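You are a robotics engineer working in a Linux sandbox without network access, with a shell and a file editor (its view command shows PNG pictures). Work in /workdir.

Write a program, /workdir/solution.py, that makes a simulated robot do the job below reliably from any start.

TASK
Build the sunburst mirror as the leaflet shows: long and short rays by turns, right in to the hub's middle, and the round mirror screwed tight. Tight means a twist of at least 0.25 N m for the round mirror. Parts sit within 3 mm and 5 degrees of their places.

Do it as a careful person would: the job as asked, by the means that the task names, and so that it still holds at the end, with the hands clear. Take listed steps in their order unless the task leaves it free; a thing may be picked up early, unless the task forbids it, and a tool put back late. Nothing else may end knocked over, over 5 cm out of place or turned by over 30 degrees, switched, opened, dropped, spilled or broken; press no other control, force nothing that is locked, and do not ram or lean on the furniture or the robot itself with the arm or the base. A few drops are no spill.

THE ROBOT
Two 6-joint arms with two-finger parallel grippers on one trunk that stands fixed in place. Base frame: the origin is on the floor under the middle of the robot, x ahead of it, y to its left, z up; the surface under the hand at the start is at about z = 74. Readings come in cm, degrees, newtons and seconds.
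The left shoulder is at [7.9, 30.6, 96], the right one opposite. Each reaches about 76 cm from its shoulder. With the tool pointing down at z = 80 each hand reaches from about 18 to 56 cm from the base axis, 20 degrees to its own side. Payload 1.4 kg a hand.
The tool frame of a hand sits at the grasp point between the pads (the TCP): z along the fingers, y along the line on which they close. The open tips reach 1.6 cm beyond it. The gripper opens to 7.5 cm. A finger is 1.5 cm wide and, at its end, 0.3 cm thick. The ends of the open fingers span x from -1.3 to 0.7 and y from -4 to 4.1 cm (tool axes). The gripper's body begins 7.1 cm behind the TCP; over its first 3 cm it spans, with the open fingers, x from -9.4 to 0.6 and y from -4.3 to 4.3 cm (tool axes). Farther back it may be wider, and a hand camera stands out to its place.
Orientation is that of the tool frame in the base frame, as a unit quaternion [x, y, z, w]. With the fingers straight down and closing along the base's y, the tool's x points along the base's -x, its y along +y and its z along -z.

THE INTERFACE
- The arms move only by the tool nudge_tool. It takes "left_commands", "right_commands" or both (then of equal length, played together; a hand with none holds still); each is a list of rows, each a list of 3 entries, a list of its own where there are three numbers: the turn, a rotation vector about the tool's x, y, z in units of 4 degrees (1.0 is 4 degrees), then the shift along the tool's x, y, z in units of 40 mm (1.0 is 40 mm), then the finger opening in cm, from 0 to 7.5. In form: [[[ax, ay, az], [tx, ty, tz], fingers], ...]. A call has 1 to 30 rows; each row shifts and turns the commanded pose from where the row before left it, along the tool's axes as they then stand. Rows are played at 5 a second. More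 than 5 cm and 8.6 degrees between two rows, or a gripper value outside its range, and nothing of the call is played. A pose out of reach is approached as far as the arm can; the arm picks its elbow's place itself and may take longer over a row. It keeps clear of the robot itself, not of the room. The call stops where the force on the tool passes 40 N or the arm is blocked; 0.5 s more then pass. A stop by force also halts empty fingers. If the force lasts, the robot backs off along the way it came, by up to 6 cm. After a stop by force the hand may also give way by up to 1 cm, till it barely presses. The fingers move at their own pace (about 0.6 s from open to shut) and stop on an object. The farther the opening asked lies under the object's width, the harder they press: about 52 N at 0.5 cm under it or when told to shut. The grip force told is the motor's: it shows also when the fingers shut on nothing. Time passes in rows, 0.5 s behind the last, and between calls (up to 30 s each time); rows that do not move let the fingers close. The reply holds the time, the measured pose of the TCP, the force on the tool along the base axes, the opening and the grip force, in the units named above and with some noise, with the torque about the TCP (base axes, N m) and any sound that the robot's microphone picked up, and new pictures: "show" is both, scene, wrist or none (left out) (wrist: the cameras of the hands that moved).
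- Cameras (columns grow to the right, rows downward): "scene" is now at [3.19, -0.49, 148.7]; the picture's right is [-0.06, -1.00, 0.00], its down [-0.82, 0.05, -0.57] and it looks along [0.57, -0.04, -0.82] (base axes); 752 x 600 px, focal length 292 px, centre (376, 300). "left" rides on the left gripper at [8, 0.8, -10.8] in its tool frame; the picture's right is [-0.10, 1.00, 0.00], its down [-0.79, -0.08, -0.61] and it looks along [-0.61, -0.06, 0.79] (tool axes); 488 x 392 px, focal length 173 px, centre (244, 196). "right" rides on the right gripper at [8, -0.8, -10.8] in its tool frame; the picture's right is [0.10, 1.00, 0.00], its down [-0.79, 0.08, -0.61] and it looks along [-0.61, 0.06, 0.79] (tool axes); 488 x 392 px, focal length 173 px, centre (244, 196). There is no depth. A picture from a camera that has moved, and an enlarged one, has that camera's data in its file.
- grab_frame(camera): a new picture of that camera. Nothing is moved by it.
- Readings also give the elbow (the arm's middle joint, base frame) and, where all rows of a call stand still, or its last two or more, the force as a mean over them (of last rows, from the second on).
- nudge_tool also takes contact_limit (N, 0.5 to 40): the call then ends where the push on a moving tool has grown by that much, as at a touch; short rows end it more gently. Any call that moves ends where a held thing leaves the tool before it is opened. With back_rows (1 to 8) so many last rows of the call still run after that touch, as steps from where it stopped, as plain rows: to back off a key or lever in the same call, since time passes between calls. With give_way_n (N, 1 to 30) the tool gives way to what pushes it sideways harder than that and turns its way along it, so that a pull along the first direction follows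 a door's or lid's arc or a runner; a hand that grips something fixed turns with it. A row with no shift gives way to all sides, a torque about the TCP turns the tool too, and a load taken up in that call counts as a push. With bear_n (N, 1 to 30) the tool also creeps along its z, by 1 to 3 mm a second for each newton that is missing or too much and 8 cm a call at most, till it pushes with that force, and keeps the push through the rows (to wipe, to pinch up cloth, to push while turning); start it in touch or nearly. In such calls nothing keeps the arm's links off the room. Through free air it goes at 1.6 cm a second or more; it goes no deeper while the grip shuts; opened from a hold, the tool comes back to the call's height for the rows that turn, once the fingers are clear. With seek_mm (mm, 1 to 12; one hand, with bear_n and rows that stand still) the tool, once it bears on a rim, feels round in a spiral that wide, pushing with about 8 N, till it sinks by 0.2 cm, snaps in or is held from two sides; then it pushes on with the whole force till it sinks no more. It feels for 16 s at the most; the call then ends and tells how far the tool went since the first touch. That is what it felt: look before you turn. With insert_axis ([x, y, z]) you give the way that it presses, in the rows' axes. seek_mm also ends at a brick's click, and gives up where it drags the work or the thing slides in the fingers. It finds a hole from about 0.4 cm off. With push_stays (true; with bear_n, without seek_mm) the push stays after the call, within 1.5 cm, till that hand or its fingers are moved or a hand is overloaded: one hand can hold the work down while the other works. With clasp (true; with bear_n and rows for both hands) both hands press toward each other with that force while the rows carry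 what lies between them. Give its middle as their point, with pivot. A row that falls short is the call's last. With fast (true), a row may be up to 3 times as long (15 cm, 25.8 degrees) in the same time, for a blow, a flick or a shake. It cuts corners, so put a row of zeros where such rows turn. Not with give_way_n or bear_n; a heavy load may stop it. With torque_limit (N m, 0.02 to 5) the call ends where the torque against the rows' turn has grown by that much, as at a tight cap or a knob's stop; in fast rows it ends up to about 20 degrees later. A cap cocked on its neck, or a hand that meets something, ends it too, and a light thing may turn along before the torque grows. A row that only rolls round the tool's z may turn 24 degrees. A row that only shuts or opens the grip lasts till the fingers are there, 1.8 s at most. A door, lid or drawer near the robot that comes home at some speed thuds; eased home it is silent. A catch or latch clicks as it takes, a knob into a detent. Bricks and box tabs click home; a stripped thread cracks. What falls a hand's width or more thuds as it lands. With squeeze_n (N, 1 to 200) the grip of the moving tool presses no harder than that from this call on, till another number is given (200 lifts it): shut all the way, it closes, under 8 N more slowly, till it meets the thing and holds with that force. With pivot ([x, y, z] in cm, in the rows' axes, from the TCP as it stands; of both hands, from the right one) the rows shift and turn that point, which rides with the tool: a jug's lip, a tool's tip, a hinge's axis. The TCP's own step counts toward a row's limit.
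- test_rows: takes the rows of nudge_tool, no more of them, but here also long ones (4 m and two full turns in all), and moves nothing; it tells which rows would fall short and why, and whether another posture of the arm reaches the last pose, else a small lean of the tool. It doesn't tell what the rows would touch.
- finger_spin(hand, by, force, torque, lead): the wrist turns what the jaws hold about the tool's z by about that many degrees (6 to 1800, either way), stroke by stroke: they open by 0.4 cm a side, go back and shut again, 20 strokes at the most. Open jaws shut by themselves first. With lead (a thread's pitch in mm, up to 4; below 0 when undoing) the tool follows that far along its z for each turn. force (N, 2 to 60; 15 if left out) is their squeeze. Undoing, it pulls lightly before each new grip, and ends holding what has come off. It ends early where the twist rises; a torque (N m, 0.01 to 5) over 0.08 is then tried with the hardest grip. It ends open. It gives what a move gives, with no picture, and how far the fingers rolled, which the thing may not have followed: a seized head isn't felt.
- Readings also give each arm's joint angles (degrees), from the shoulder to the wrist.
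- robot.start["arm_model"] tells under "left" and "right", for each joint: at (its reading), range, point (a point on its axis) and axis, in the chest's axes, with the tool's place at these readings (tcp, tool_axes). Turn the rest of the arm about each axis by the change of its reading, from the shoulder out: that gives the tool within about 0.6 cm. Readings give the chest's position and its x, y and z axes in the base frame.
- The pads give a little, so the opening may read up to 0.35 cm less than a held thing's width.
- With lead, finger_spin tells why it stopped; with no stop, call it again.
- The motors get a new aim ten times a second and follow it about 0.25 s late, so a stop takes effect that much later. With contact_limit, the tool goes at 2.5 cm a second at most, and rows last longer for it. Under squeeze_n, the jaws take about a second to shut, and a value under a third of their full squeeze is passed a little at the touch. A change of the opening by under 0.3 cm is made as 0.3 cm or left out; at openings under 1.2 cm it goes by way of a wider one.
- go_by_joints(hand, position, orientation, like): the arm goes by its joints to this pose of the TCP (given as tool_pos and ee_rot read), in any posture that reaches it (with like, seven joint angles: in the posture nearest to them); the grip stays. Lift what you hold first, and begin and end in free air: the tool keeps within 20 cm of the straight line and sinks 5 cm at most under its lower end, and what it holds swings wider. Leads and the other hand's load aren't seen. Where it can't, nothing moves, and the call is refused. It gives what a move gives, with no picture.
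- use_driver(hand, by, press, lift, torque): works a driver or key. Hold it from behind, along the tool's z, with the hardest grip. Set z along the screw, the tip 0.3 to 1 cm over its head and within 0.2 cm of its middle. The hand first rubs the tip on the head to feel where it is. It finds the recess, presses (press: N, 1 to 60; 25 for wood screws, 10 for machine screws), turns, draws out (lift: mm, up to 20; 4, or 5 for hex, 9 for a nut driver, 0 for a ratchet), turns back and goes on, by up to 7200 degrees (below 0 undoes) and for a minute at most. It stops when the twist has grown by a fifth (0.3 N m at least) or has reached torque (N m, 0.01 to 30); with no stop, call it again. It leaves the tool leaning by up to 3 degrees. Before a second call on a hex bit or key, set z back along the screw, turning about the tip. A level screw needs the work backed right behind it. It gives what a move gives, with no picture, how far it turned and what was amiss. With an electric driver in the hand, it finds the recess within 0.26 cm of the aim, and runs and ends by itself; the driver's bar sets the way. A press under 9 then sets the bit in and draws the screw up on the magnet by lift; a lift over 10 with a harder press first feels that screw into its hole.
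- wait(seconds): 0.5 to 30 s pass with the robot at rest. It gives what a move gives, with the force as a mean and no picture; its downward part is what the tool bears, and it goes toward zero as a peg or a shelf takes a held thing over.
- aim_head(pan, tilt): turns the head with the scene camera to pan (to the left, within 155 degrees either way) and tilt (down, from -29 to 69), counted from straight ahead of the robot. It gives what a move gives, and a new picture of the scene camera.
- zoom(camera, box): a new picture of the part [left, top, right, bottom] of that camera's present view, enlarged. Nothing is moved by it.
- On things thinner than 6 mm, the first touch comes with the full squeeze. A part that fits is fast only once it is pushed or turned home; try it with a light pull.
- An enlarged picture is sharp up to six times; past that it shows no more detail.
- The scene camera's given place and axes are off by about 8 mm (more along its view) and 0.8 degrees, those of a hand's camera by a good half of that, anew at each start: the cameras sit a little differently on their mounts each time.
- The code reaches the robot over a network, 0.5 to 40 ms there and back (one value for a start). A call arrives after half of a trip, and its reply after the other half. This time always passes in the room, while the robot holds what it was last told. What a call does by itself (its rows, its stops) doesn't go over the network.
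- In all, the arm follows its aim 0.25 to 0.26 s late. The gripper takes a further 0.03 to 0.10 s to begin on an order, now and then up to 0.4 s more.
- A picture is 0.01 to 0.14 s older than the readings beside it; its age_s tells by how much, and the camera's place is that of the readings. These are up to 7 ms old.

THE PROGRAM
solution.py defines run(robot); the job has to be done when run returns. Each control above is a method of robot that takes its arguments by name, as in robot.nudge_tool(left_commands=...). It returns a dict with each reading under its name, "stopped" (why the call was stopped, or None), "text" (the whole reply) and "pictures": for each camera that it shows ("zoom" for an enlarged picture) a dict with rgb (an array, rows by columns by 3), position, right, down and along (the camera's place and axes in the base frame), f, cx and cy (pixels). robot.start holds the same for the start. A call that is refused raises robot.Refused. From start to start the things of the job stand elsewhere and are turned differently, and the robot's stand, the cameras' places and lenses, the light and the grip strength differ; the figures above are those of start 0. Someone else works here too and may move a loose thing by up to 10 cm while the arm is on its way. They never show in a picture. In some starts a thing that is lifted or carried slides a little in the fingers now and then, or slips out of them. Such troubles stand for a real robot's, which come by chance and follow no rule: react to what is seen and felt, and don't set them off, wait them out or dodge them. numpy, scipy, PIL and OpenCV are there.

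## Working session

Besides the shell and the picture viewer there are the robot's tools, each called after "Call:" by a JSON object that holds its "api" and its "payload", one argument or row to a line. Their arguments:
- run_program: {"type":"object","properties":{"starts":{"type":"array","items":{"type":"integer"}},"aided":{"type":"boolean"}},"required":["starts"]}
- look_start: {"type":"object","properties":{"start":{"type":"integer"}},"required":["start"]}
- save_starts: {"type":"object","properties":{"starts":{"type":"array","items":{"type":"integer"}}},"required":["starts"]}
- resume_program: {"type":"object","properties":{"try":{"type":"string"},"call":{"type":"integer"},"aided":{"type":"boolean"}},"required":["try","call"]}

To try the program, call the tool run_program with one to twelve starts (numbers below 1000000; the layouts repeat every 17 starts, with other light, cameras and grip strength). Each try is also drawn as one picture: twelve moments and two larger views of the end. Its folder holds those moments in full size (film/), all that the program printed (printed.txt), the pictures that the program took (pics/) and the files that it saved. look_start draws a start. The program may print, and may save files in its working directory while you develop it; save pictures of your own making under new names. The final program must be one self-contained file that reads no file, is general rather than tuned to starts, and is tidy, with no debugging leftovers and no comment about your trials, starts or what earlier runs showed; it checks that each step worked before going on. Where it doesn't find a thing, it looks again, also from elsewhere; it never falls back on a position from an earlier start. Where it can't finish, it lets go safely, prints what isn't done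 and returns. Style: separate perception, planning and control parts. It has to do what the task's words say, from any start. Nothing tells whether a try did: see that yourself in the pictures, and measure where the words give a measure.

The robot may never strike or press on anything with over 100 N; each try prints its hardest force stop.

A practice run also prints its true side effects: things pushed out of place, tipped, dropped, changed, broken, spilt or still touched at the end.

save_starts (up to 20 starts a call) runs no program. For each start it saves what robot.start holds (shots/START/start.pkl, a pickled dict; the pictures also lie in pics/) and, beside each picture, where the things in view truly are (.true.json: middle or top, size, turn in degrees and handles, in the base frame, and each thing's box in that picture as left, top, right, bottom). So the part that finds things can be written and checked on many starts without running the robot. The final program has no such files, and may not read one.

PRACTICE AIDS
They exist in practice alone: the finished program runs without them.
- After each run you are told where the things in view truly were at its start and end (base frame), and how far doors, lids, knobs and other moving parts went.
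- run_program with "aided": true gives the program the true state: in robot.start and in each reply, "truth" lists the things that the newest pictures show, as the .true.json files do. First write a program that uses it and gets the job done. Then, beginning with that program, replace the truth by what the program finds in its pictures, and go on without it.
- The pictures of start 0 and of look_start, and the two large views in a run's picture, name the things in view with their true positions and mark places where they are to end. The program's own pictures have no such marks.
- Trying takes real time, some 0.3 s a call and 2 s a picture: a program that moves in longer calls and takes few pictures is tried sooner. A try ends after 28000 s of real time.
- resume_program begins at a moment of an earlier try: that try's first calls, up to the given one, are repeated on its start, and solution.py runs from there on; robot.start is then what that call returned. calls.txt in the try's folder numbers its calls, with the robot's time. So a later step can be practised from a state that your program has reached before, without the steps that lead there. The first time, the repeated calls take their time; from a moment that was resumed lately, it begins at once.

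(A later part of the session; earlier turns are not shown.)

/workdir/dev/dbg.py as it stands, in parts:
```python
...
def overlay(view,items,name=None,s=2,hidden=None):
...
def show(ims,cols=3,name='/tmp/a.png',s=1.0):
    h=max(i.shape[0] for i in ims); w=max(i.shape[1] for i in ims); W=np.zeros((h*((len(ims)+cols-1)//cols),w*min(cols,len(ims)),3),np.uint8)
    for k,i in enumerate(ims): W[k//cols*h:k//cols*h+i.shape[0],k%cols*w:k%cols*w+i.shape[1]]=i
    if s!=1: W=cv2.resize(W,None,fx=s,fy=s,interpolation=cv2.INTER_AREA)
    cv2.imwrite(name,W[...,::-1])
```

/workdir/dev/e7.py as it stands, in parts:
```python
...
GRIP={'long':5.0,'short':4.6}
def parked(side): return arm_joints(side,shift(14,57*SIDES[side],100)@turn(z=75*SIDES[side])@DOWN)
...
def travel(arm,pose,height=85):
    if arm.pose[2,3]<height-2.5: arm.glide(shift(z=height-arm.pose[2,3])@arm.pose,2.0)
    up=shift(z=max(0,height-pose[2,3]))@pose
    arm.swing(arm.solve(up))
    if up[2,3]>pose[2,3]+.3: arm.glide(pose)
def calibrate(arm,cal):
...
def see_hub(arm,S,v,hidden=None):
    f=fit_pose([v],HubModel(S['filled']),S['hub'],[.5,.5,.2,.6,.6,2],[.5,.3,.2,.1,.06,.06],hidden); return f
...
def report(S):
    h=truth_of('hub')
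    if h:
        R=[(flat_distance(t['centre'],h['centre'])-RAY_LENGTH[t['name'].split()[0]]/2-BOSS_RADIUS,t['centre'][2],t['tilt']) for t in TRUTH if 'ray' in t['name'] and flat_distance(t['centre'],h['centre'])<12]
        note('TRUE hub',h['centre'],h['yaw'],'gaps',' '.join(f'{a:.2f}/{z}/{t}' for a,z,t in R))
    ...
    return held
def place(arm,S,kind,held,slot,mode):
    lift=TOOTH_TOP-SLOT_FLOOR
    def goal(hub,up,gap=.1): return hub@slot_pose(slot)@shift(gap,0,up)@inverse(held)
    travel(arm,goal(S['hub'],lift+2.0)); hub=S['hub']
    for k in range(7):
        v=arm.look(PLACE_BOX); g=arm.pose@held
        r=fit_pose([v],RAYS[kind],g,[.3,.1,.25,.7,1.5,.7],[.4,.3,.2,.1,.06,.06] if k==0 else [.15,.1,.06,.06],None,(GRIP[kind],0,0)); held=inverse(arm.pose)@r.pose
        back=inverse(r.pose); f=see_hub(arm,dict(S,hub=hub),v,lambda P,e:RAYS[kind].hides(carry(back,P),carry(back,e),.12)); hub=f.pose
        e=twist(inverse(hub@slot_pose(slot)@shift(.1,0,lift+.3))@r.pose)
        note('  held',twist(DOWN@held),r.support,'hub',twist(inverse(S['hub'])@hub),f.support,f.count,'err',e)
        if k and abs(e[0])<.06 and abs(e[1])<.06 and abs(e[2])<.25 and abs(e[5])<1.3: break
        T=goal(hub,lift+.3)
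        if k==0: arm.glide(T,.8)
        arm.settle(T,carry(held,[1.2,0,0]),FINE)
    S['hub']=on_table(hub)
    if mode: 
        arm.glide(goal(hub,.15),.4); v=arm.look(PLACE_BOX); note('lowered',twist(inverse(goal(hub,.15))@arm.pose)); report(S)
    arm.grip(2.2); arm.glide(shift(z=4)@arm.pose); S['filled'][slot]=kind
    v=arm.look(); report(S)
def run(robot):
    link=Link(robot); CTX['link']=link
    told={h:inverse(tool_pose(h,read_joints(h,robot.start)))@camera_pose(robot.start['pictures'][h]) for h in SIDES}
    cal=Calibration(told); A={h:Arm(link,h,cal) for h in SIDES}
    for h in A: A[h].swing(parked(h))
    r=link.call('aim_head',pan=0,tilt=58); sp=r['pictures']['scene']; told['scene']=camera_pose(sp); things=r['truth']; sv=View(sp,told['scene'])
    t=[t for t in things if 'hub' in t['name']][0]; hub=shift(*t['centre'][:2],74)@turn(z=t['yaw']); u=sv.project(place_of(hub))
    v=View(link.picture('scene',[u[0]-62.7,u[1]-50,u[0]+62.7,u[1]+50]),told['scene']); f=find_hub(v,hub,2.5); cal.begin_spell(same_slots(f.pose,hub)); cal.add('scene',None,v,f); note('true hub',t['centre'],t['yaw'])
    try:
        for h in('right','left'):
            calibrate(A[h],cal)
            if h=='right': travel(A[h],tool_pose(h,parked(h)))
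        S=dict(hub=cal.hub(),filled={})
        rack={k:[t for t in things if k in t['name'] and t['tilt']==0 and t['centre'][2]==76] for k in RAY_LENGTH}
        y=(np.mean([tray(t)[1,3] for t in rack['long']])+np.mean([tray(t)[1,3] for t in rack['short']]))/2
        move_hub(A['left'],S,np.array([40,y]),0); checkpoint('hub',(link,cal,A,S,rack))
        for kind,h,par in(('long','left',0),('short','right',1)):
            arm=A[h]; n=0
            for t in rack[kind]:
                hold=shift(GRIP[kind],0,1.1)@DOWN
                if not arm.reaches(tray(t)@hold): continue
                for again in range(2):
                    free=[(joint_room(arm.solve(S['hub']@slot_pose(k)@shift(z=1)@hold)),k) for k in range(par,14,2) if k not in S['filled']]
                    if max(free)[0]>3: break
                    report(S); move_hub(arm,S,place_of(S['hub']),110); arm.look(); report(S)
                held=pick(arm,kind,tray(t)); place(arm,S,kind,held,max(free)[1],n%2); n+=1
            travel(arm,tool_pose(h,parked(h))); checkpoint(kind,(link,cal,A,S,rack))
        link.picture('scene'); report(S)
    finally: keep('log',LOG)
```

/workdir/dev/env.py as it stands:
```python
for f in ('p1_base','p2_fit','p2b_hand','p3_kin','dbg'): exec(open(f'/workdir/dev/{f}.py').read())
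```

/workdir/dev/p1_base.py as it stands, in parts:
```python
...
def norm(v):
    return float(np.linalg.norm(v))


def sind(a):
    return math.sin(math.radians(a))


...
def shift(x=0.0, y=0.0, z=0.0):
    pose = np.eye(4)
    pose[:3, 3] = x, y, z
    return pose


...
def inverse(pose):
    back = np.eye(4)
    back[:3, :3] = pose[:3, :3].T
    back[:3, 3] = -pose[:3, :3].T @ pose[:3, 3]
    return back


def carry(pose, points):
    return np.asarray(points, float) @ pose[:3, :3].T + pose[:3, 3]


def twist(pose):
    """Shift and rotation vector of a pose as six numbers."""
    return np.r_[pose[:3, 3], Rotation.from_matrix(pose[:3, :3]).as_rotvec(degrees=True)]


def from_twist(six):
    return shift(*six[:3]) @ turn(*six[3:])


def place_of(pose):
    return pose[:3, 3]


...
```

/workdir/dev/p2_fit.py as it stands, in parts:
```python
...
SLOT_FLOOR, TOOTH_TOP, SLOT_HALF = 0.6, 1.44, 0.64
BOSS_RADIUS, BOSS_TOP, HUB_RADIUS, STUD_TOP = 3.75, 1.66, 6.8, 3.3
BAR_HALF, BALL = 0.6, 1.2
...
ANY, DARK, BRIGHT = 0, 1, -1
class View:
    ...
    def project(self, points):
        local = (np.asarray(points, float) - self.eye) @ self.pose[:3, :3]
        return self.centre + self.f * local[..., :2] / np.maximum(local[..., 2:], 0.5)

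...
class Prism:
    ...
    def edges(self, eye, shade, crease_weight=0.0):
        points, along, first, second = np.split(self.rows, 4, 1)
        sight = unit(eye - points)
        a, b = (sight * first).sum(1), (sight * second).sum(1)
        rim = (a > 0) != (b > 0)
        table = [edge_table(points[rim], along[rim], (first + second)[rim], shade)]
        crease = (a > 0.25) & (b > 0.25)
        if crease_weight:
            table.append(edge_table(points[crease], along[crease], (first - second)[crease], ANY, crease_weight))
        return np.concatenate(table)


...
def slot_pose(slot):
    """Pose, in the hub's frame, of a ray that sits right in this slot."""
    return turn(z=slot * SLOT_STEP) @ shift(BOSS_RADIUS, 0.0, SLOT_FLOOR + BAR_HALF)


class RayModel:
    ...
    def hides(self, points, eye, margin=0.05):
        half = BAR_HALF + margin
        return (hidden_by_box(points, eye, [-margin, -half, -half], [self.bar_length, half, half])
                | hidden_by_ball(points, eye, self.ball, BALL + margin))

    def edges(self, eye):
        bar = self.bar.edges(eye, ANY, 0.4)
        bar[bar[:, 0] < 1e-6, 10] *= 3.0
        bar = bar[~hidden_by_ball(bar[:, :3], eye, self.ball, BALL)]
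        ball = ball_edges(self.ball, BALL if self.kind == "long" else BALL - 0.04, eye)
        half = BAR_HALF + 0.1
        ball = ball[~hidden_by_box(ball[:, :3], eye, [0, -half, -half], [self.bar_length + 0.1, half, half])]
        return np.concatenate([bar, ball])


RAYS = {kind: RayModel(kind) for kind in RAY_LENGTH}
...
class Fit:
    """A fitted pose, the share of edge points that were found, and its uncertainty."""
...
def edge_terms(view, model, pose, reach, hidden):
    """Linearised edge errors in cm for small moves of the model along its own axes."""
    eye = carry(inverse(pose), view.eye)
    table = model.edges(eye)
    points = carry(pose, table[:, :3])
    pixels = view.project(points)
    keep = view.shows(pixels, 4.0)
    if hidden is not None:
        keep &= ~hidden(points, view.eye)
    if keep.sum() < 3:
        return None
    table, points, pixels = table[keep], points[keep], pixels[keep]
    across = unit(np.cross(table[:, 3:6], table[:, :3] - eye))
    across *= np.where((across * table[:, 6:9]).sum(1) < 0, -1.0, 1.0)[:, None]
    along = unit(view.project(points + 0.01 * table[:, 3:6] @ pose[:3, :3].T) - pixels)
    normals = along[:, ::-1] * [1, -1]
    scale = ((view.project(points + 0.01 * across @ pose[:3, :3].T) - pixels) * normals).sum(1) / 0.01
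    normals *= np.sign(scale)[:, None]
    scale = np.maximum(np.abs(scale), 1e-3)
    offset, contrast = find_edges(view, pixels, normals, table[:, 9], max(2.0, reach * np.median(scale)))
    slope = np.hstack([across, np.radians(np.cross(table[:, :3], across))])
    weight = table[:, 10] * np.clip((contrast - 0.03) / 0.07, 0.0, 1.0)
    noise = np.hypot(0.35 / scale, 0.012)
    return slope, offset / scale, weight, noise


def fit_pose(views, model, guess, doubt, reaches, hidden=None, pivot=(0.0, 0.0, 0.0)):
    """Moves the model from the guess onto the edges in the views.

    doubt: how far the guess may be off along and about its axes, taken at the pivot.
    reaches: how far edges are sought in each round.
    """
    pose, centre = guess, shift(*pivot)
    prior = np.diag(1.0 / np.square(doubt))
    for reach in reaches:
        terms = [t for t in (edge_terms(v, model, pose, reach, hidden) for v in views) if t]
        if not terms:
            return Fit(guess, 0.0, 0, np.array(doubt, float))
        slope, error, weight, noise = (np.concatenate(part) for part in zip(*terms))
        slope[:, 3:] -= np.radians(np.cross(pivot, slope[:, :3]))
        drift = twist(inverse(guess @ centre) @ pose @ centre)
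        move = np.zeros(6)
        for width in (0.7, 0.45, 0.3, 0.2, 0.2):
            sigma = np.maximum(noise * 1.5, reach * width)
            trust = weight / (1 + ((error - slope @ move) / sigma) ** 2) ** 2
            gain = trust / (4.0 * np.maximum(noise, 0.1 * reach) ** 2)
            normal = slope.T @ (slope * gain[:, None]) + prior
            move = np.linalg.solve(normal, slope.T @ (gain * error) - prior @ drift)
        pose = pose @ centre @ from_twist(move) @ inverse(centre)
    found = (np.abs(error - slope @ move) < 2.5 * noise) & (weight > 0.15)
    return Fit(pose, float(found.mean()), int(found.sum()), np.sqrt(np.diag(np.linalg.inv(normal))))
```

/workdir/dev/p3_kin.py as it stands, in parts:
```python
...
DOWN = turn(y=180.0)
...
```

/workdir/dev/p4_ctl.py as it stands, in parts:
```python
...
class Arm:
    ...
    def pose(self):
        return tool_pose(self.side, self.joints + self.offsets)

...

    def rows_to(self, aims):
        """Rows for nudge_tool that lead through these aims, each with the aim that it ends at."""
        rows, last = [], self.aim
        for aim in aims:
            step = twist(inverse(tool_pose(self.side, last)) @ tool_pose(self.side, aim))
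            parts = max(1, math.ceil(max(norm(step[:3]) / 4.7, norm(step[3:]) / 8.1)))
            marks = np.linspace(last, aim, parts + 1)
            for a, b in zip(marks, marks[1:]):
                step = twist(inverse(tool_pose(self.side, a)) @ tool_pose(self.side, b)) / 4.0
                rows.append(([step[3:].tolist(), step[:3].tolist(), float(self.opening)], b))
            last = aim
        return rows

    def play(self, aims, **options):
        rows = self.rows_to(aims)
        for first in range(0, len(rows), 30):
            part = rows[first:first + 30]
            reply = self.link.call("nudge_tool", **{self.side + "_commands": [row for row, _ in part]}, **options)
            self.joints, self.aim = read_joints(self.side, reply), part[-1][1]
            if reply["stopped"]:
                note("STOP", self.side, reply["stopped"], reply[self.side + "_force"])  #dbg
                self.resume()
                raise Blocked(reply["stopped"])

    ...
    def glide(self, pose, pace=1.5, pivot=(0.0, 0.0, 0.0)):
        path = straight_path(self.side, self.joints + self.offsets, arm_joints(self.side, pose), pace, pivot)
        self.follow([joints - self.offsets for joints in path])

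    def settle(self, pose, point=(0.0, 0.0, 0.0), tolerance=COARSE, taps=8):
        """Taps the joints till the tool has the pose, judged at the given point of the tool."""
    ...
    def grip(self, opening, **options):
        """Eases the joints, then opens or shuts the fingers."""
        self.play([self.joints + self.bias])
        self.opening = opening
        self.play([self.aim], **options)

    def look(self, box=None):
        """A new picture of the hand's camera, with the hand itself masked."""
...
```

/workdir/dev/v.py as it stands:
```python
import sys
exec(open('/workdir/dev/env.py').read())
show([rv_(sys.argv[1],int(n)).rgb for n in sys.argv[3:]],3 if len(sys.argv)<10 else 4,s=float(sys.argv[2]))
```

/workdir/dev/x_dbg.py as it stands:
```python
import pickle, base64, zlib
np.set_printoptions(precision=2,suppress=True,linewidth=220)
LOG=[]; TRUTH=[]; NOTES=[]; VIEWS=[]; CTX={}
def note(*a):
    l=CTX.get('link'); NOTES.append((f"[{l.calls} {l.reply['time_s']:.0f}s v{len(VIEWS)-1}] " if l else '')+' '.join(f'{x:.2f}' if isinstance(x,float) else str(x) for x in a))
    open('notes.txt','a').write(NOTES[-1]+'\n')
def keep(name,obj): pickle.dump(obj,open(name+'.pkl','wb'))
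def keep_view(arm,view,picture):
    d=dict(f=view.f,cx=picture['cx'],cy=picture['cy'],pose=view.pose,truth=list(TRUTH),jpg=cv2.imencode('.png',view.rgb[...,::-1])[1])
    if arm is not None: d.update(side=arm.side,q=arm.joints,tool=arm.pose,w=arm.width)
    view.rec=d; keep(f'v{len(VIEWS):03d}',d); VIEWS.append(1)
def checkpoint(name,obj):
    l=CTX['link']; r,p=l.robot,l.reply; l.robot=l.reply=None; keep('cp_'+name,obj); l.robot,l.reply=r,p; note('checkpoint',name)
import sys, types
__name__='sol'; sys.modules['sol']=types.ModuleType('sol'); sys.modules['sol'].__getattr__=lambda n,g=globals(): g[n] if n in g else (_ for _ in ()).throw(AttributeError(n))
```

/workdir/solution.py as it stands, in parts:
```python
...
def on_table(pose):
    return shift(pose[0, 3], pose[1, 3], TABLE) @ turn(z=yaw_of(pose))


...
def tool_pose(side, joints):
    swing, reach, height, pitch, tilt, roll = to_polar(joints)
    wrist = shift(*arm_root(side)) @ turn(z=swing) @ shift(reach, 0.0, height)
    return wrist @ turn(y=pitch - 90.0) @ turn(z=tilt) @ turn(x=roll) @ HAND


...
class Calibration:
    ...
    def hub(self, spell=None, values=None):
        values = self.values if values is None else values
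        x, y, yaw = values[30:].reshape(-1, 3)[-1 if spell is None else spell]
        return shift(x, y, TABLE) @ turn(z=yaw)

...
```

```bash
cd /workdir/dev; tail -n +9 ../runs/013_start0/notes.txt | grep -v ' cal ' | cut -c1-170 | head -75
```

```text
[22 41s v7] tips [ 0.68 -0.05  1.17] 7.50
[22 41s v7] offsets [-0.51 -0.17  0.82 -1.85  1.17 -2.19] [ 0.11 -0.1  -0.11 -0.16 -0.01  0.12] hub [ 42.4  -12.96  74.     0.     0.   119.21] rms 0.58
[41 80s v15] tips [ 0.76 -0.1   1.66] 7.50
[41 80s v15] offsets [ 0.71  0.21  0.6  -1.   -1.66 -2.38] [-0.08  0.31  0.22 -0.12 -0.74 -0.46] hub [ 42.48 -13.18  74.     0.     0.   119.14] rms 0.77
[41 80s v15] turn (0, 170, -110)
[46 87s v16] hub before [-0.    0.06 -0.06  0.46  0.06  0.11] 0.89
[49 91s v16] settled [-0.04  0.01 -0.03]
[51 92s v16] stud width 0.73 [-0.17 -0.06  0.16]
[52 92s v17] TRUE hub [42.0, -13.0, 75.8] 118.00 gaps 
[53 95s v17] end [ 0.22 -1.34  0.86] [ 1.44  2.54 -0.48]
[57 98s v18] hub after [-0.4  -0.3  -0.08  0.35 -0.05 -0.83] 0.92
[57 98s v18] checkpoint hub
[63 107s v19] ray [-0.17  0.09 -0.56 -0.19  0.03 -0.3 ] 0.97 94 [0.02 0.01 0.1  0.69 0.7  0.08] [28.3, 27.4, 76.0]
[73 117s v19] width 1.09 [ 0.01 -0.03 -0.06  0.22 -0.1  -0.11]
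[77 124s v20]   held [-5.14 -0.05 -1.29 -0.29 -0.23 -0.02] 1.00 hub [ 0.15  0.35 -0.3   0.02 -0.44 -0.42] 0.92 132 err [ 0.13 -0.42  1.93 -0.78 -0.22  0.41]
[87 134s v21]   held [-5.14 -0.05 -1.19 -0.17  0.02  0.02] 1.00 hub [ 0.18  0.13 -0.18  0.07 -0.46 -0.11] 0.99 133 err [-0.19  0.11 -0.05  0.23  1.4  -0.16]
[93 138s v22]   held [-5.16 -0.03 -1.15 -0.19  0.31 -0.25] 1.00 hub [ 0.16  0.2  -0.18  0.02 -0.47 -0.16] 0.97 128 err [ 0.09  0.03  0.08 -0.02  0.78 -0.31]
[100 144s v23]   held [-5.16 -0.02 -1.13 -0.23  0.6  -0.4 ] 1.00 hub [ 0.13  0.29 -0.2  -0.05 -0.5  -0.29] 0.98 130 err [ 0.11 -0.01  0.1   0.08  0.97  0.09]
[104 147s v24]   held [-5.17 -0.02 -1.1  -0.28  0.88 -0.4 ] 1.00 hub [ 0.14  0.22 -0.21 -0.02 -0.49 -0.18] 0.96 128 err [-0.05  0.03  0.05 -0.08  0.71 -0.  ]
[108 150s v25] TRUE hub [40.2, -5.8, 75.6] 119.00 gaps -0.34/75.7/6
[114 158s v26] ray [-0.    0.12 -0.6  -0.42  0.12 -0.2 ] 0.95 92 [0.02 0.01 0.1  0.68 0.7  0.08] [32.6, 26.4, 76.0]
[117 162s v26] width 1.09 [ 0.06 -0.03 -0.03 -0.12  0.19  0.31]
[122 174s v27]   held [-4.89 -0.04 -1.23 -0.11 -0.35 -0.16] 0.91 hub [-0.21 -0.18  0.09  0.21 -0.03 -0.06] 0.95 145 err [ 0.21 -0.22  1.78  0.34 -0.52  0.05]
[126 178s v28]   held [-4.91 -0.03 -1.16  0.01 -0.44 -0.3 ] 0.91 hub [-0.23 -0.26  0.14  0.22 -0.11 -0.02] 0.96 133 err [ 0.09 -0.06  0.11 -0.24 -0.09 -0.23]
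[129 180s v29]   held [-4.92 -0.02 -1.09  0.13 -0.5  -0.28] 0.91 hub [-0.21 -0.31  0.14  0.18 -0.09  0.12] 0.96 132 err [ 0.04  0.03  0.16  0.15 -0.05 -0.1 ]
[131 181s v30] lowered [ 0.01 -0.17 -0.62 -0.   -0.04  0.09]
[131 181s v30] TRUE hub [40.2, -5.8, 75.6] 119.00 gaps -0.34/75.7/6 -0.21/76.3/1
[135 185s v31] TRUE hub [40.2, -5.8, 75.6] 119.00 gaps -0.34/75.7/6 -0.43/75.7/6
[135 185s v31] TRUE hub [40.2, -5.8, 75.6] 119.00 gaps -0.34/75.7/6 -0.43/75.7/6
[135 185s v31] turn (110, 170, 0)
[141 194s v32] hub before [ 0.15  0.15 -0.13  0.15 -0.27 -0.11] 0.90
[143 197s v32] settled [0.02 0.01 0.06]
[145 199s v32] stud width 0.65 [0.03 0.01 0.07]
[146 199s v33] TRUE hub [40.2, -5.8, 75.6] 119.00 gaps -0.34/75.7/6 -0.43/75.7/6
[148 207s v33] end [0.16 0.24 0.09] [-0.28 -0.02 -0.17]
[152 211s v34] hub after [-0.02 -0.02 -0.02 -0.23 -0.2  -7.13] 0.91
[153 211s v35] TRUE hub [40.5, -5.5, 75.6] -138.00 gaps 
[159 219s v36] ray [-0.01  0.06 -0.63 -0.39  0.1  -0.31] 0.94 93 [0.02 0.01 0.1  0.7  0.71 0.08] [36.8, 25.4, 76.0]
[162 223s v36] width 1.09 [ 0.08  0.03 -0.02 -0.04  0.02  0.  ]
[166 230s v37]   held [-4.89 -0.05 -1.19 -0.11 -0.32 -0.  ] 0.91 hub [ 0.01 -0.19 -0.25 -0.37 -0.03  0.15] 0.95 124 err [ 0.1  -0.19  2.07 -0.53 -0.21 -0.27]
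[176 239s v38]   held [-4.9  -0.04 -1.09  0.04 -0.44 -0.09] 0.91 hub [ 0.07 -0.16 -0.2  -0.42  0.08  0.17] 0.95 115 err [0.07 0.02 0.02 0.35 0.05 0.04]
[179 241s v39]   held [-4.91 -0.03 -1.07  0.08 -0.72 -0.17] 0.91 hub [ 0.09 -0.16 -0.22 -0.46  0.13  0.07] 0.95 115 err [ 0.04  0.03  0.06  0.31 -0.05 -0.19]
[183 244s v40] TRUE hub [40.5, -5.5, 75.6] -138.00 gaps -0.34/75.7/6
[189 252s v41] ray [-0.06  0.   -0.63 -0.12  0.26 -0.53] 0.98 100 [0.02 0.01 0.1  0.69 0.69 0.08] [41.0, 24.4, 76.0]
[197 261s v41] width 1.09 [ 0.13 -0.08 -0.14  0.08  0.09  0.26]
[202 273s v42]   held [-4.77 -0.06 -1.25 -0.04 -0.23  0.05] 0.81 hub [ 0.02  0.25  0.06 -0.16 -0.19 -0.24] 0.92 121 err [ 0.22 -0.3   1.94  0.37 -0.47  0.34]
[208 278s v43]   held [-4.78 -0.04 -1.13  0.16 -0.27 -0.12] 0.88 hub [-0.19  0.29  0.14 -0.15 -0.21 -0.02] 0.96 114 err [ 0.17 -0.05 -0.    0.16 -0.02 -0.5 ]
[210 279s v44]   held [-4.79 -0.03 -1.06  0.3  -0.41 -0.13] 0.75 hub [-0.19  0.27  0.16 -0.11 -0.2   0.04] 0.93 113 err [-0.03  0.01  0.12  0.31 -0.21 -0.28]
[212 281s v45] lowered [ 0.01  0.19 -0.66 -0.64 -0.11 -0.48]
[212 281s v45] TRUE hub [40.5, -5.5, 75.6] -138.00 gaps -0.34/75.7/6 -0.23/76.3/1
[216 284s v46] TRUE hub [40.5, -5.5, 75.6] -138.00 gaps -0.34/75.7/6 -0.42/75.7/6
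[216 284s v46] TRUE hub [40.5, -5.5, 75.6] -138.00 gaps -0.34/75.7/6 -0.42/75.7/6
[216 284s v46] turn (110, 170, 0)
[222 294s v47] hub before [ 0.02 -0.12 -0.06 -0.17 -0.04  0.1 ] 0.88
[227 299s v47] settled [-0.    0.01  0.1 ]
[229 301s v47] stud width 0.65 [-0.06  0.03 -0.05]
[230 301s v48] TRUE hub [40.5, -5.5, 75.7] -138.00 gaps -0.34/75.7/6 -0.42/75.7/6
[232 310s v48] end [ 0.14  0.16 -0.11] [-0.12 -0.3   0.01]
[236 313s v49] hub after [ 0.   -0.03 -0.04  0.01  0.34  2.73] 0.89
[237 313s v50] TRUE hub [40.8, -5.4, 75.6] -77.00 gaps 1.51/74.9/90
[237 313s v50] TRUE hub [40.8, -5.4, 75.6] -77.00 gaps 1.51/74.9/90
[237 313s v50] turn (110, 170, 0)
[243 323s v51] hub before [-0.07 -0.15 -0.07  0.12  0.27 -0.06] 0.89
[247 327s v51] settled [ 0.07  0.08 -0.01]
[249 329s v51] stud width 0.65 [ 0.12  0.1  -0.01]
[250 329s v52] TRUE hub [40.8, -5.4, 75.6] -77.00 gaps 1.51/74.9/90
[252 338s v52] end [-0.15  0.2  -0.07] [-0.44 -0.19 -0.3 ]
[256 341s v53] hub after [ 0.09 -0.02 -0.01  0.3  -0.11  1.73] 0.85
[257 341s v54] TRUE hub [40.7, -5.1, 75.6] 10.00 gaps 1.73/74.9/90
[263 349s v55] ray [ 0.03  0.   -0.6  -0.48  0.39 -0.27] 0.97 99 [0.02 0.01 0.1  0.67 0.71 0.08] [45.3, 23.5, 76.0]
[270 357s v55] width 1.09 [ 0.18 -0.03  0.05  0.21 -0.02  0.07]
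[274 365s v56]   held [-4.9  -0.07 -1.24 -0.19 -0.67  0.27] 0.94 hub [ 0.12  0.15 -0.1   0.49 -0.11  0.09] 0.86 120 err [-7.59  3.15  0.34 -0.16 -1.08  0.22]
[284 374s v57]   held [-4.8  -0.08 -1.19 -0.1  -0.95  0.34] 0.91 hub [ 0.33  0.42 -0.41  0.96 -0.58  0.21] 0.93 134 err [-4.11  1.75 -0.64 -2.85 -8.61  1.48]
[293 382s v58]   held [-4.78 -0.07 -1.03  0.15 -0.92  0.34] 0.90 hub [ 0.64  0.8  -0.68  1.39 -0.89  0.33] 0.92 104 err [ -1.45   0.58  -0.55  -5.51 -13.68   1.38]
[302 390s v59]   held [-4.82 -0.07 -0.71  0.53 -0.3   0.41] 0.77 hub [ 0.57  0.77 -0.77  1.39 -0.89  0.32] 0.20 20 err [ -0.28   0.     0.19  -6.75 -16.28   1.27]
```

```bash
cd /workdir/dev; cat > t13.py <<'EOF'
exec(open('env.py').read())
ims=[]
for n,six in((20,[-5.14,-.05,-1.29,-.29,-.23,-.02]),(29,[-4.92,-.02,-1.09,.13,-.5,-.28]),(44,[-4.79,-.03,-1.06,.3,-.41,-.13])):
    v=rv_('013_start0',n); T=v.rec['tool']@DOWN@from_twist(six); u=v.project(place_of(T)); im=overlay(v,[(RAYS['long'],T)],s=5); x,y=(u*5).astype(int); ims.append(im[y-200:y+200,x-240:x+240])
show(ims+[rv_('013_start0',n).rgb for n in(30,31,26)])
EOF
python t13.py
```

```text
(no output)
```

View /tmp/a.png

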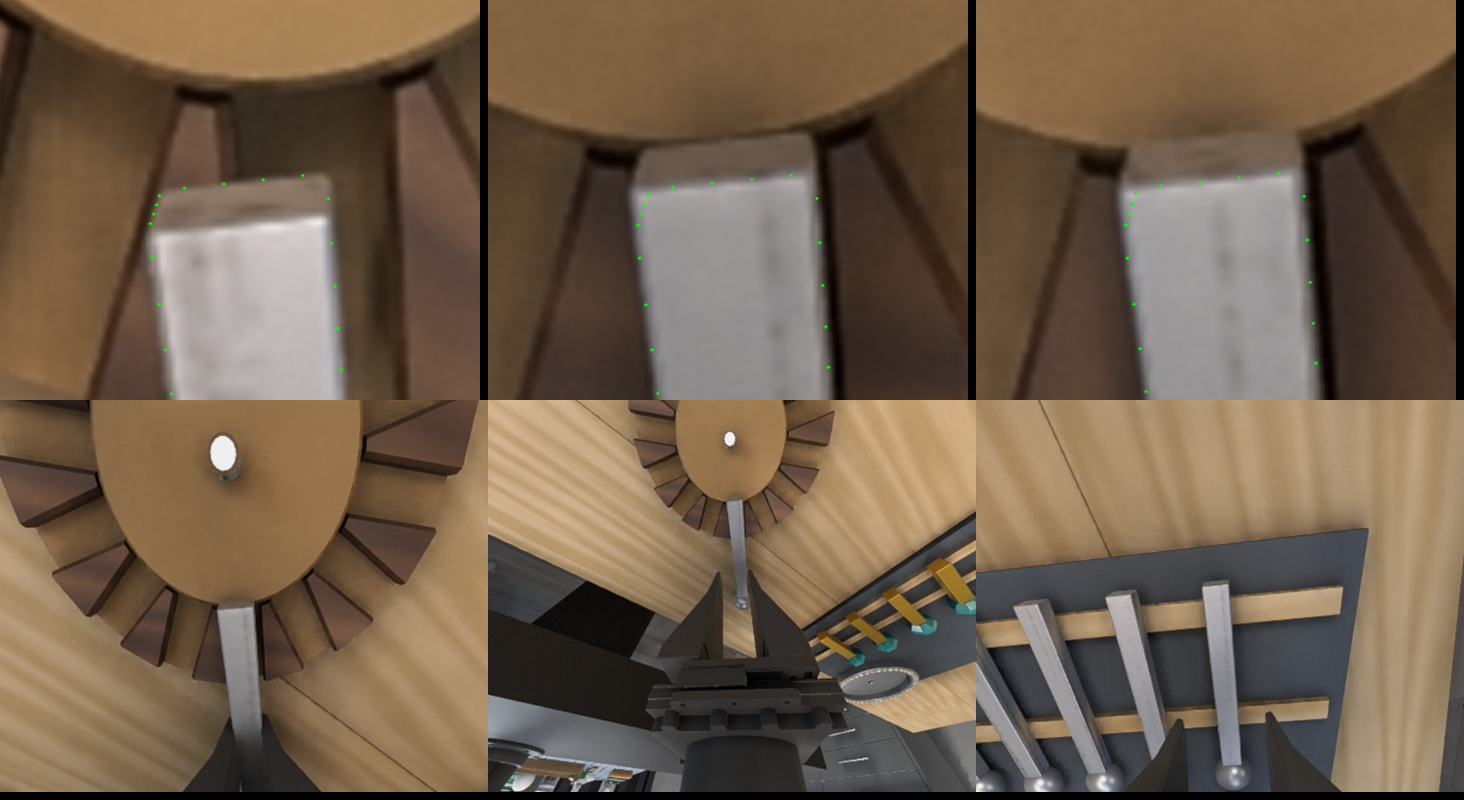

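```bash
cd /workdir/dev; python - <<'EOF'
s=open('p2_fit.py').read()
s=s.replace("3.75, 1.66","3.8, 1.66")
s=s.replace("""    def edges(self, eye):
        bar = self.bar.edges(eye, ANY, 0.4)
        bar[bar[:, 0] < 1e-6, 10] *= 3.0
""","""    def edges(self, eye):
        bar = self.bar.edges(eye, ANY, 0.4)
        end = bar[:, 0] < 1e-6
        bar[end, 10] = np.where(bar[end, 2] > BAR_HALF - 1e-6, 4.0, 1.0)
""")
s=s.replace("crease = (a > 0.25) & (b > 0.25)","crease = (a > 0.12) & (b > 0.12)")
s=s.replace("return Fit(pose, float(found.mean()),","return Fit(pose, float(np.average(found, weights=worth)),")
s=s.replace("return slope, offset / scale, weight, noise","return slope, offset / scale, weight, noise, table[:, 10]").replace("slope, error, weight, noise = (","slope, error, weight, noise, worth = (")
open('p2_fit.py','w').write(s)
s=open('p4_ctl.py').read()
a=s.index("    def rows_to"); b=s.index("    def play")
s=s[:a]+'''    def rows_to(self, aims):
        """Rows for nudge_tool that lead through these aims, each with the aim that it ends at."""
        rows, last, ahead = [], self.aim, list(aims)
        while ahead:
            step = twist(inverse(tool_pose(self.side, last)) @ tool_pose(self.side, ahead[0]))
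            if norm(step[:3]) > 4.9 or norm(step[3:]) > 8.4:
                ahead.insert(0, (last + ahead[0]) / 2)
                continue
            last = ahead.pop(0)
            rows.append(([(step[3:] / 4.0).tolist(), (step[:3] / 4.0).tolist(), float(self.opening)], last))
        return rows

'''+s[b:]
open('p4_ctl.py','w').write(s)
e=open('e7.py').read()
a=e.index("def place("); b=e.index("def run(")
e=e[:a]+'''def place(arm,S,kind,held,slot,mode):
    lift=TOOTH_TOP-SLOT_FLOOR; held0=held
    def goal(hub,up,gap): return hub@slot_pose(slot)@shift(gap,0,up)@inverse(held)
    travel(arm,goal(S['hub'],lift+1.5,.45)); hub=S['hub']
    for k in range(9):
        v=arm.look(PLACE_BOX)
        r=max((fit_pose([v],RAYS[kind],arm.pose@held0@shift(dx),[.3,.1,.1,.5,.7,.5],[.2,.15,.1,.06,.06],None,(GRIP[kind],0,0)) for dx in(0,-.3,.3)),key=lambda f:f.support); held=inverse(arm.pose)@r.pose
        back=inverse(r.pose); f=see_hub(arm,dict(S,hub=hub),v,lambda P,e:RAYS[kind].hides(carry(back,P),carry(back,e),.12)); hub=f.pose
        e=twist(inverse(hub@slot_pose(slot))@r.pose); side=e[1]+1.3*sind(e[5])
        note('  held',twist(DOWN@held),r.support,'hub',twist(inverse(S['hub'])@hub)[:3],f.support,'err',e)
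        tip=carry(held,[1.2,0,0])
        if e[2]<lift-.3: break
        if e[2]<lift+.5 and abs(side)<.08 and abs(e[5])<1.5 and .15<e[0]<.8:
            T=shift(z=.15-e[2])@arm.pose; arm.glide(T,.35); note('   down',place_of(arm.pose)-place_of(T))
        else:
            T=goal(hub,lift+.2,.45)
            if e[2]>lift+.8: arm.glide(T,.8)
            arm.settle(T,tip,np.array([.12,.04,.1,.9,.9,.7]))
    S['hub']=on_table(hub); T=goal(hub,.2,-.25); arm.glide(T,.3); note('   in',twist(inverse(T)@arm.pose))
    arm.grip(2.2); arm.glide(shift(z=4)@arm.pose); S['filled'][slot]=kind
    v=arm.look(); report(S)
'''+e[b:]
a=e.index("def run(")
e=e[:a]+e[a:].replace("    try:\n","").replace("        for h in('right','left'):\n            calibrate(A[h],cal)\n            if h=='right': travel(A[h],tool_pose(h,parked(h)))","    for h in('right','left'):\n        calibrate(A[h],cal)\n        if h=='right': travel(A[h],tool_pose(h,parked(h)))\n    if 1:").replace("checkpoint('hub',(link,cal,A,S,rack))","checkpoint('hub',(link,cal,A,S,rack))\n    return link,cal,A,S,rack\ndef run(robot):\n    link,cal,A,S,rack=restore(robot) or first(robot)\n    try:").replace("def run(robot):\n    link=Link","def first(robot):\n    link=Link")
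e=e.replace("for again in range(2):","for again in range(4):").replace("if max(free)[0]>3: break","if max(free)[0]>1: break")
open('e7.py','w').write(e)
EOF
cat >> x_dbg.py <<'EOF'
CP=None
def restore(robot):
    if CP is None: return None
    obj,n=pickle.loads(zlib.decompress(base64.b64decode(CP))),0
    link=obj[0] if isinstance(obj,tuple) else obj.link; link.robot=robot; link.reply=robot.start; CTX['link']=link; return obj
EOF
cat > build.sh <<'EOF'
#!/bin/bash
# [CP=run/cp_name] build.sh tail.py  -> dev solution
cd /workdir/dev; cat p1_base.py x_dbg.py $(ls p[2-9]*.py | grep -v "${SKIP:-zzzz}") "$@" > ../solution.py
[ -n "$CP" ] && python -c "
import zlib,base64;print('CP=%r'%base64.b64encode(zlib.compress(open('/workdir/runs/$CP.pkl','rb').read())).decode())" >> ../solution.py
python -m py_compile ../solution.py
EOF
CP=013_start0/cp_hub ./build.sh e7.py; sed -n 55,58p ../runs/013_start0/calls.txt | cut -c1-100
```

```text
55 96.6 s nudge_tool
56 98.3 s nudge_tool
57 98.3 s zoom
58 99.0 s nudge_tool
```

Call:
{"api": "resume_program", "payload": {
  "try": "013_start0",
  "call": 57,
  "aided": true
}}

```text
start 0: the program crashed; ended at 1085 s after 851 calls; force stops 1, the hardest at 40 N; side effects: none; picture: runs/014_start0/film.png
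truly, at the start (base frame, cm): slotted hub middle [42.0, -12.9, 75.6], turned 119.0 degrees; long ray middle [28.3, 27.4, 76.0], turned 77.0 degrees; short ray middle [23.0, -28.4, 75.0], turned 88.0 degrees; long ray middle [32.6, 26.4, 76.0], turned 77.0 degrees; short ray middle [31.6, -31.4, 76.0], turned -90.0 degrees; long ray middle [36.8, 25.4, 76.0], turned 77.0 degrees; short ray middle [36.0, -31.4, 76.0], turned -90.0 degrees; long ray middle [41.0, 24.4, 76.0], turned 77.0 degrees; short ray middle [40.3, -31.4, 76.0], turned -90.0 degrees; long ray middle [45.3, 23.5, 76.0], turned 77.0 degrees; short ray middle [44.7, -31.4, 76.0], turned -90.0 degrees; long ray middle [49.5, 22.5, 76.0], turned 77.0 degrees; short ray middle [49.0, -31.4, 76.0], turned -90.0 degrees; long ray middle [53.7, 21.5, 76.0], turned 77.0 degrees; short ray middle [53.4, -31.4, 76.0], turned -90.0 degrees; pearl rimmed plate middle [28.7, -45.8, 75.5], turned 2.0 degrees
truly, at the end (base frame, cm): slotted hub middle [38.0, -6.7, 75.6], turned -162.0 degrees; long ray middle [29.5, -1.4, 75.2], turned 149.0 degrees; long ray middle [43.2, -15.6, 75.2], turned -60.0 degrees; short ray middle [47.6, -9.3, 75.5], turned -29.0 degrees; long ray middle [36.6, 5.1, 75.2], turned 98.0 degrees; short ray middle [29.8, -7.2, 75.7], turned 126.0 degrees; long ray middle [34.7, -16.0, 75.2], turned -108.0 degrees; short ray middle [34.1, 2.7, 75.6], turned 89.0 degrees; long ray middle [46.3, -12.0, 75.2], turned -31.0 degrees; long ray middle [39.0, -16.5, 75.2], turned -83.0 degrees; short ray middle [37.0, 4.3, 76.8], turned 96.0 degrees; long ray middle [31.3, -15.7, 75.5], turned -115.0 degrees; short ray middle [53.4, -31.4, 76.0], turned -90.0 degrees; pearl rimmed plate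 middle [28.7, -45.8, 75.5], turned 2.0 degrees; round mirror middle [39.6, 36.1, 75.6], turned -109.0 degrees; long ray board middle [42.4, 28.3, 75.8], turned -103.0 degrees
Traceback (most recent call last):
  File "solution.py", line 966, in run
    held=pick(arm,kind,tray(t)); place(arm,S,kind,held,max(free)[1],n%2); n+=1
                                 ~~~~~^^^^^^^^^^^^^^^^^^^^^^^^^^^^^^^^^^
  File "solution.py", line 935, in place
    arm.grip(2.2); arm.glide(shift(z=4)@arm.pose); S['filled'][slot]=kind
    ~~~~~~~~^^^^^
  File "solution.py", line 832, in grip
    self.play([self.aim], **options)
    ~~~~~~~~~^^^^^^^^^^^^^^^^^^^^^^^
  File "solution.py", line 785, in play
    raise Blocked(reply["stopped"])
sol.Blocked: stopped in row 1 (right hand): the force on the tool passed its limit at 40 N (the readings are from after the stop); the commanded pose is now the measured one
```

```bash
cd /workdir/dev; sed -E 's/held \[[^]]*\]//; s/ +/ /g' ../runs/014_start0/notes.txt | grep -v -e width -e 'ray \[' -e settled -e before | cut -c1-150 | head -90
```

```text
[77 125s v1] 0.86 hub [ 0.16 0.26 -0.23] 0.97 err [ 0.68 -0.42 2.68 -0.55 0.2 0.49]
[81 128s v2] 1.00 hub [ 0.15 0.21 -0.2 ] 0.99 err [ 0.48 0. 1.01 -0.06 -0.07 -0.12]
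[82 130s v2] down [0.03 0.05 0.18]
[83 130s v3] 1.00 hub [ 0.2 0.17 -0.29] 0.95 err [ 0.48 -0.04 0.41 -0.47 0.04 -0.12]
[84 132s v3] in [-0.1 0. -0.21 0.07 -0.07 0.04]
[88 135s v4] TRUE hub [40.2, -5.8, 75.6] 119.00 gaps 0.05/75.2/0
[108 164s v6] 1.00 hub [-0.26 -0.27 0.12] 0.98 err [ 0.6 -0.2 2.6 0.32 0.13 0.13]
[113 169s v7] 1.00 hub [-0.28 -0.23 0.15] 0.99 err [ 0.3 0.04 0.98 0.24 0.76 -0.16]
[114 170s v7] down [-0.12 0.2 -0.33]
[115 170s v8] 1.00 hub [-0.18 -0.18 0.09] 0.96 err [ 0.23 -0.05 -0.12 0.06 0.87 0.41]
[116 172s v8] in [-0.19 -0.03 0.41 0.19 -0.25 0.3 ]
[120 175s v9] TRUE hub [40.2, -5.8, 75.6] 118.00 gaps 0.05/75.2/0 -0.04/75.2/0
[120 175s v9] TRUE hub [40.2, -5.8, 75.6] 118.00 gaps 0.05/75.2/0 -0.04/75.2/0
[120 175s v9] turn (110, 170, 0)
[133 191s v11] TRUE hub [40.2, -5.8, 75.6] 118.00 gaps 0.05/75.2/0 -0.04/75.2/0
[135 200s v11] end [-0.07 0.25 -0.05] [-0.43 -0.17 -0.13]
[139 203s v12] hub after [-0.1 0.02 -0.01 -0.36 -0.05 -2.05] 0.78
[140 203s v13] TRUE hub [40.2, -5.6, 75.6] 175.00 gaps 0.12/75.2/0 -0.03/75.2/0
[153 222s v15] 1.00 hub [ 0.25 -0.18 -0.3 ] 0.83 err [ 0.67 -0.43 2.83 -0.95 0.08 -0.02]
[155 224s v16] 1.00 hub [ 0.44 -0.16 -0.27] 0.86 err [ 0.74 -0.03 1.09 0.22 0.25 0.22]
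[156 226s v16] down [0.1 0.05 0.23]
[157 226s v17] 1.00 hub [ 0.29 -0.17 -0.3 ] 0.90 err [ 0.68 -0.06 0.42 0.31 0.37 0.24]
[158 228s v17] in [-0.2 -0.13 -0.1 0.1 -0.19 -0.16]
[162 231s v18] TRUE hub [40.3, -5.6, 75.6] 175.00 gaps 0.17/75.2/0 -0.03/75.2/0 -0.00/75.2/0
[176 254s v20] 0.96 hub [-0.4 0.34 0.12] 0.84 err [ 0.61 -0.33 2.66 0.6 0.33 0.33]
[183 261s v21] 0.96 hub [-0.3 0.39 0.16] 0.84 err [ 0.3 -0.07 0.99 0.26 0.53 -0.11]
[184 263s v21] down [-0.05 -0.02 0.15]
[185 263s v22] 0.96 hub [-0.25 0.3 0.06] 0.85 err [ 0.29 0.01 0.42 0.63 0.71 -0.01]
[186 264s v22] in [-0.18 -0.07 0.06 0.14 -0.3 0.17]
[190 268s v23] TRUE hub [40.3, -5.6, 75.6] 174.00 gaps 0.17/75.2/0 -0.04/75.2/0 -0.00/75.2/0 -0.00/75.2/0
[190 268s v23] TRUE hub [40.3, -5.6, 75.6] 174.00 gaps 0.17/75.2/0 -0.04/75.2/0 -0.00/75.2/0 -0.00/75.2/0
[190 268s v23] turn (110, 170, 0)
[206 286s v25] TRUE hub [40.3, -5.6, 75.7] 174.00 gaps 0.17/75.2/0 -0.04/75.2/0 -0.00/75.2/0 -0.00/75.2/0
[208 294s v25] end [0.17 0.04 0.22] [ 0.06 -0.03 -0.02]
[212 298s v26] hub after [ 0.09 -0.03 -0. -0.07 0.34 -1.12] 0.76
[213 298s v27] TRUE hub [40.6, -5.5, 75.6] -77.00 gaps 0.14/75.2/0 -0.06/75.2/0 0.00/75.2/0 -0.06/75.2/0
[213 298s v27] TRUE hub [40.6, -5.5, 75.6] -77.00 gaps 0.14/75.2/0 -0.06/75.2/0 0.00/75.2/0 -0.06/75.2/0
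[213 298s v27] turn (110, 170, 0)
[229 317s v29] TRUE hub [40.6, -5.5, 75.6] -77.00 gaps 0.14/75.2/0 -0.06/75.2/0 0.00/75.2/0 -0.06/75.2/0
[231 326s v29] end [0.02 0.09 0.06] [ 0. -0.25 0.32]
[235 329s v30] hub after [ 0.1 0.02 -0.01 0.27 0.07 4.26] 0.72
[236 329s v31] TRUE hub [40.6, -5.4, 75.6] -40.00 gaps 0.10/75.2/0 0.03/75.2/0 -0.04/75.2/0 -0.03/75.2/0
[236 329s v31] TRUE hub [40.6, -5.4, 75.6] -40.00 gaps 0.10/75.2/0 0.03/75.2/0 -0.04/75.2/0 -0.03/75.2/0
[236 329s v31] turn (110, 170, 0)
[250 346s v33] TRUE hub [40.6, -5.4, 75.7] -40.00 gaps 0.10/75.2/0 0.03/75.2/0 -0.04/75.2/0 0.08/75.2/0
[252 355s v33] end [-0.18 0. -0.02] [-0.28 -0.05 0.61]
[256 358s v34] hub lost
[257 358s v35] TRUE hub [40.7, -5.2, 75.6] 12.00 gaps 0.11/75.2/0 -0.01/75.2/0 0.10/75.2/0 -0.02/75.2/0
[257 358s v35] TRUE hub [40.7, -5.2, 75.6] 12.00 gaps 0.11/75.2/0 -0.01/75.2/0 0.10/75.2/0 -0.02/75.2/0
[257 358s v35] turn (110, 170, 0)
[272 376s v37] TRUE hub [40.7, -5.2, 75.7] 12.00 gaps 0.18/75.2/0 -0.01/75.2/0 0.10/75.2/0 -0.02/75.2/0
[274 384s v37] end [-0.08 0.09 -0.09] [-0.34 -0.27 0.16]
[278 388s v38] hub after [ 0.04 0.11 -0.03 -0.15 0.35 1.9 ] 0.70
[279 388s v39] TRUE hub [40.6, -5.2, 75.6] 73.00 gaps 0.13/75.2/0 -0.06/75.2/0 0.10/75.2/0 0.00/75.2/0
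[297 416s v41] 1.00 hub [0.06 0.12 0.09] 0.81 err [ 0.56 -0.07 2.43 0.26 0.46 -0.09]
[304 422s v42] 1.00 hub [0.07 0.11 0.13] 0.85 err [ 0.4 0.03 1.11 0.71 -0.1 -0.2 ]
[305 424s v42] down [-0.04 0.06 -0.1 ]
[306 424s v43] 1.00 hub [0.05 0.12 0.06] 0.84 err [ 0.4 -0. 0.14 1.38 -0.17 -0.02]
[307 426s v43] in [-0.27 -0.07 -0.04 -0.04 -0.01 0.33]
[311 429s v44] TRUE hub [40.6, -5.2, 75.6] 73.00 gaps 0.13/75.2/0 -0.06/75.2/0 0.10/75.2/0 0.00/75.2/0 -0.06/75.2/0
[311 429s v44] TRUE hub [40.6, -5.2, 75.6] 73.00 gaps 0.13/75.2/0 -0.06/75.2/0 0.10/75.2/0 0.00/75.2/0 -0.06/75.2/0
[311 429s v44] turn (110, 170, 0)
[322 444s v46] TRUE hub [40.6, -5.2, 75.7] 73.00 gaps 0.13/75.2/0 -0.06/75.2/0 0.10/75.2/0 0.00/75.2/0 -0.06/75.2/0
[324 452s v46] end [ 0.17 0.18 -0.03] [-0.13 -0.23 0.11]
[328 456s v47] hub after [-0.05 -0.06 -0.01 0.3 0.11 4.15] 0.76
[329 456s v48] TRUE hub [41.0, -5.1, 75.6] 135.00 gaps 0.17/75.2/0 0.03/75.2/0 0.03/75.2/0 0.06/75.2/0 0.07/75.2/0
[344 481s v50] 1.00 hub [ 0.08 -0.12 0.09] 0.75 err [ 0.7 -0.37 2.52 0.14 0.18 -0.15]
[354 490s v51] 1.00 hub [-0.06 -0.09 0.12] 0.78 err [ 0.23 -0.24 1.07 1.7 0.58 -0.25]
[363 497s v52] 1.00 hub [-0.08 -0.1 0.1 ] 0.74 err [ 0.45 -0.01 1. 2.12 0.1 -0.34]
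[364 499s v52] down [-0.13 0.11 0.46]
[365 499s v53] 1.00 hub [-0.14 -0.07 0.02] 0.70 err [ 0.44 -0.17 0.67 2.13 0.32 -0.38]
[374 506s v54] 1.00 hub [-0.15 -0.08 0.11] 0.74 err [ 0.42 -0.01 0.95 3.06 0.18 -0.44]
[375 508s v54] down [0. 0.12 0.19]
[376 508s v55] 1.00 hub [-0.07 -0.04 0.05] 0.74 err [ 0.4 -0.04 0.38 3.31 0.2 -0.45]
[377 510s v55] in [-0.15 -0.06 -0.2 -0.38 -0.18 0.37]
[381 514s v56] TRUE hub [41.0, -5.1, 75.6] 135.00 gaps 0.17/75.2/0 0.09/75.2/0 0.03/75.2/0 0.06/75.2/0 -0.03/75.2/0 0.03/75.2/0
[381 514s v56] TRUE hub [41.0, -5.1, 75.6] 135.00 gaps 0.17/75.2/0 0.09/75.2/0 0.03/75.2/0 0.06/75.2/0 -0.03/75.2/0 0.03/75.2/0
[381 514s v56] turn (110, 170, 0)
[392 528s v58] TRUE hub [41.0, -5.1, 75.6] 135.00 gaps 0.07/75.2/0 0.09/75.2/0 0.03/75.2/0 0.06/75.2/0 -0.03/75.2/0 0.03/75.2/0
[394 536s v58] end [ 0.05 0.15 -0.12] [-0.23 -0.26 0.45]
[398 540s v59] hub after [-0.07 0.17 -0. -0.04 -0.38 1.23] 0.75
[399 540s v60] TRUE hub [41.1, -5.1, 75.6] 169.00 gaps 0.12/75.2/0 0.00/75.2/0 0.08/75.2/0 0.05/75.2/0 0.03/75.2/0 0.03/75.2/0
[419 569s v62] 0.77 hub [-0.15 0.01 0.11] 0.75 err [ 0.74 -0.31 2.35 0.3 0.21 -0.13]
[429 580s v63] 0.62 hub [-0.09 0.03 0.15] 0.75 err [ 0.56 0.26 1.28 1.74 -1.14 -0.81]
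[438 588s v64] 0.77 hub [-0.12 -0.04 0.15] 0.76 err [ 0.53 0.13 1.39 2.19 -0.15 0.08]
[447 597s v65] 0.67 hub [-0.15 -0.05 0.11] 0.76 err [ 0.55 0.23 1.31 1.61 -0.45 -0.82]
[456 605s v66] 0.81 hub [-0.1 -0.04 0.13] 0.77 err [0.55 0.16 1.4 1.94 0.14 0.02]
[465 613s v67] 0.59 hub [-0.13 -0.12 0.08] 0.80 err [ 0.56 0.24 1.35 2.2 -0.13 -0.5 ]
[474 621s v68] 0.62 hub [-0.14 -0.12 0.02] 0.79 err [ 0.33 0.16 1.45 1.79 -0. 0.37]
[483 629s v69] 0.63 hub [-0.1 -0.12 0.01] 0.81 err [ 0.54 0.29 1.35 0.7 -0.28 -0.42]
```

```bash
cd /workdir/dev; ls ../runs/014_start0/ | grep -c '^v'; grep -n checkpoint ../runs/014_start0/notes.txt; python v.py 014_start0 0.75 3 4 26 27 34 59 77 80 83 84 86 87
```

```text
125
129:[508 660s v71] checkpoint long
```

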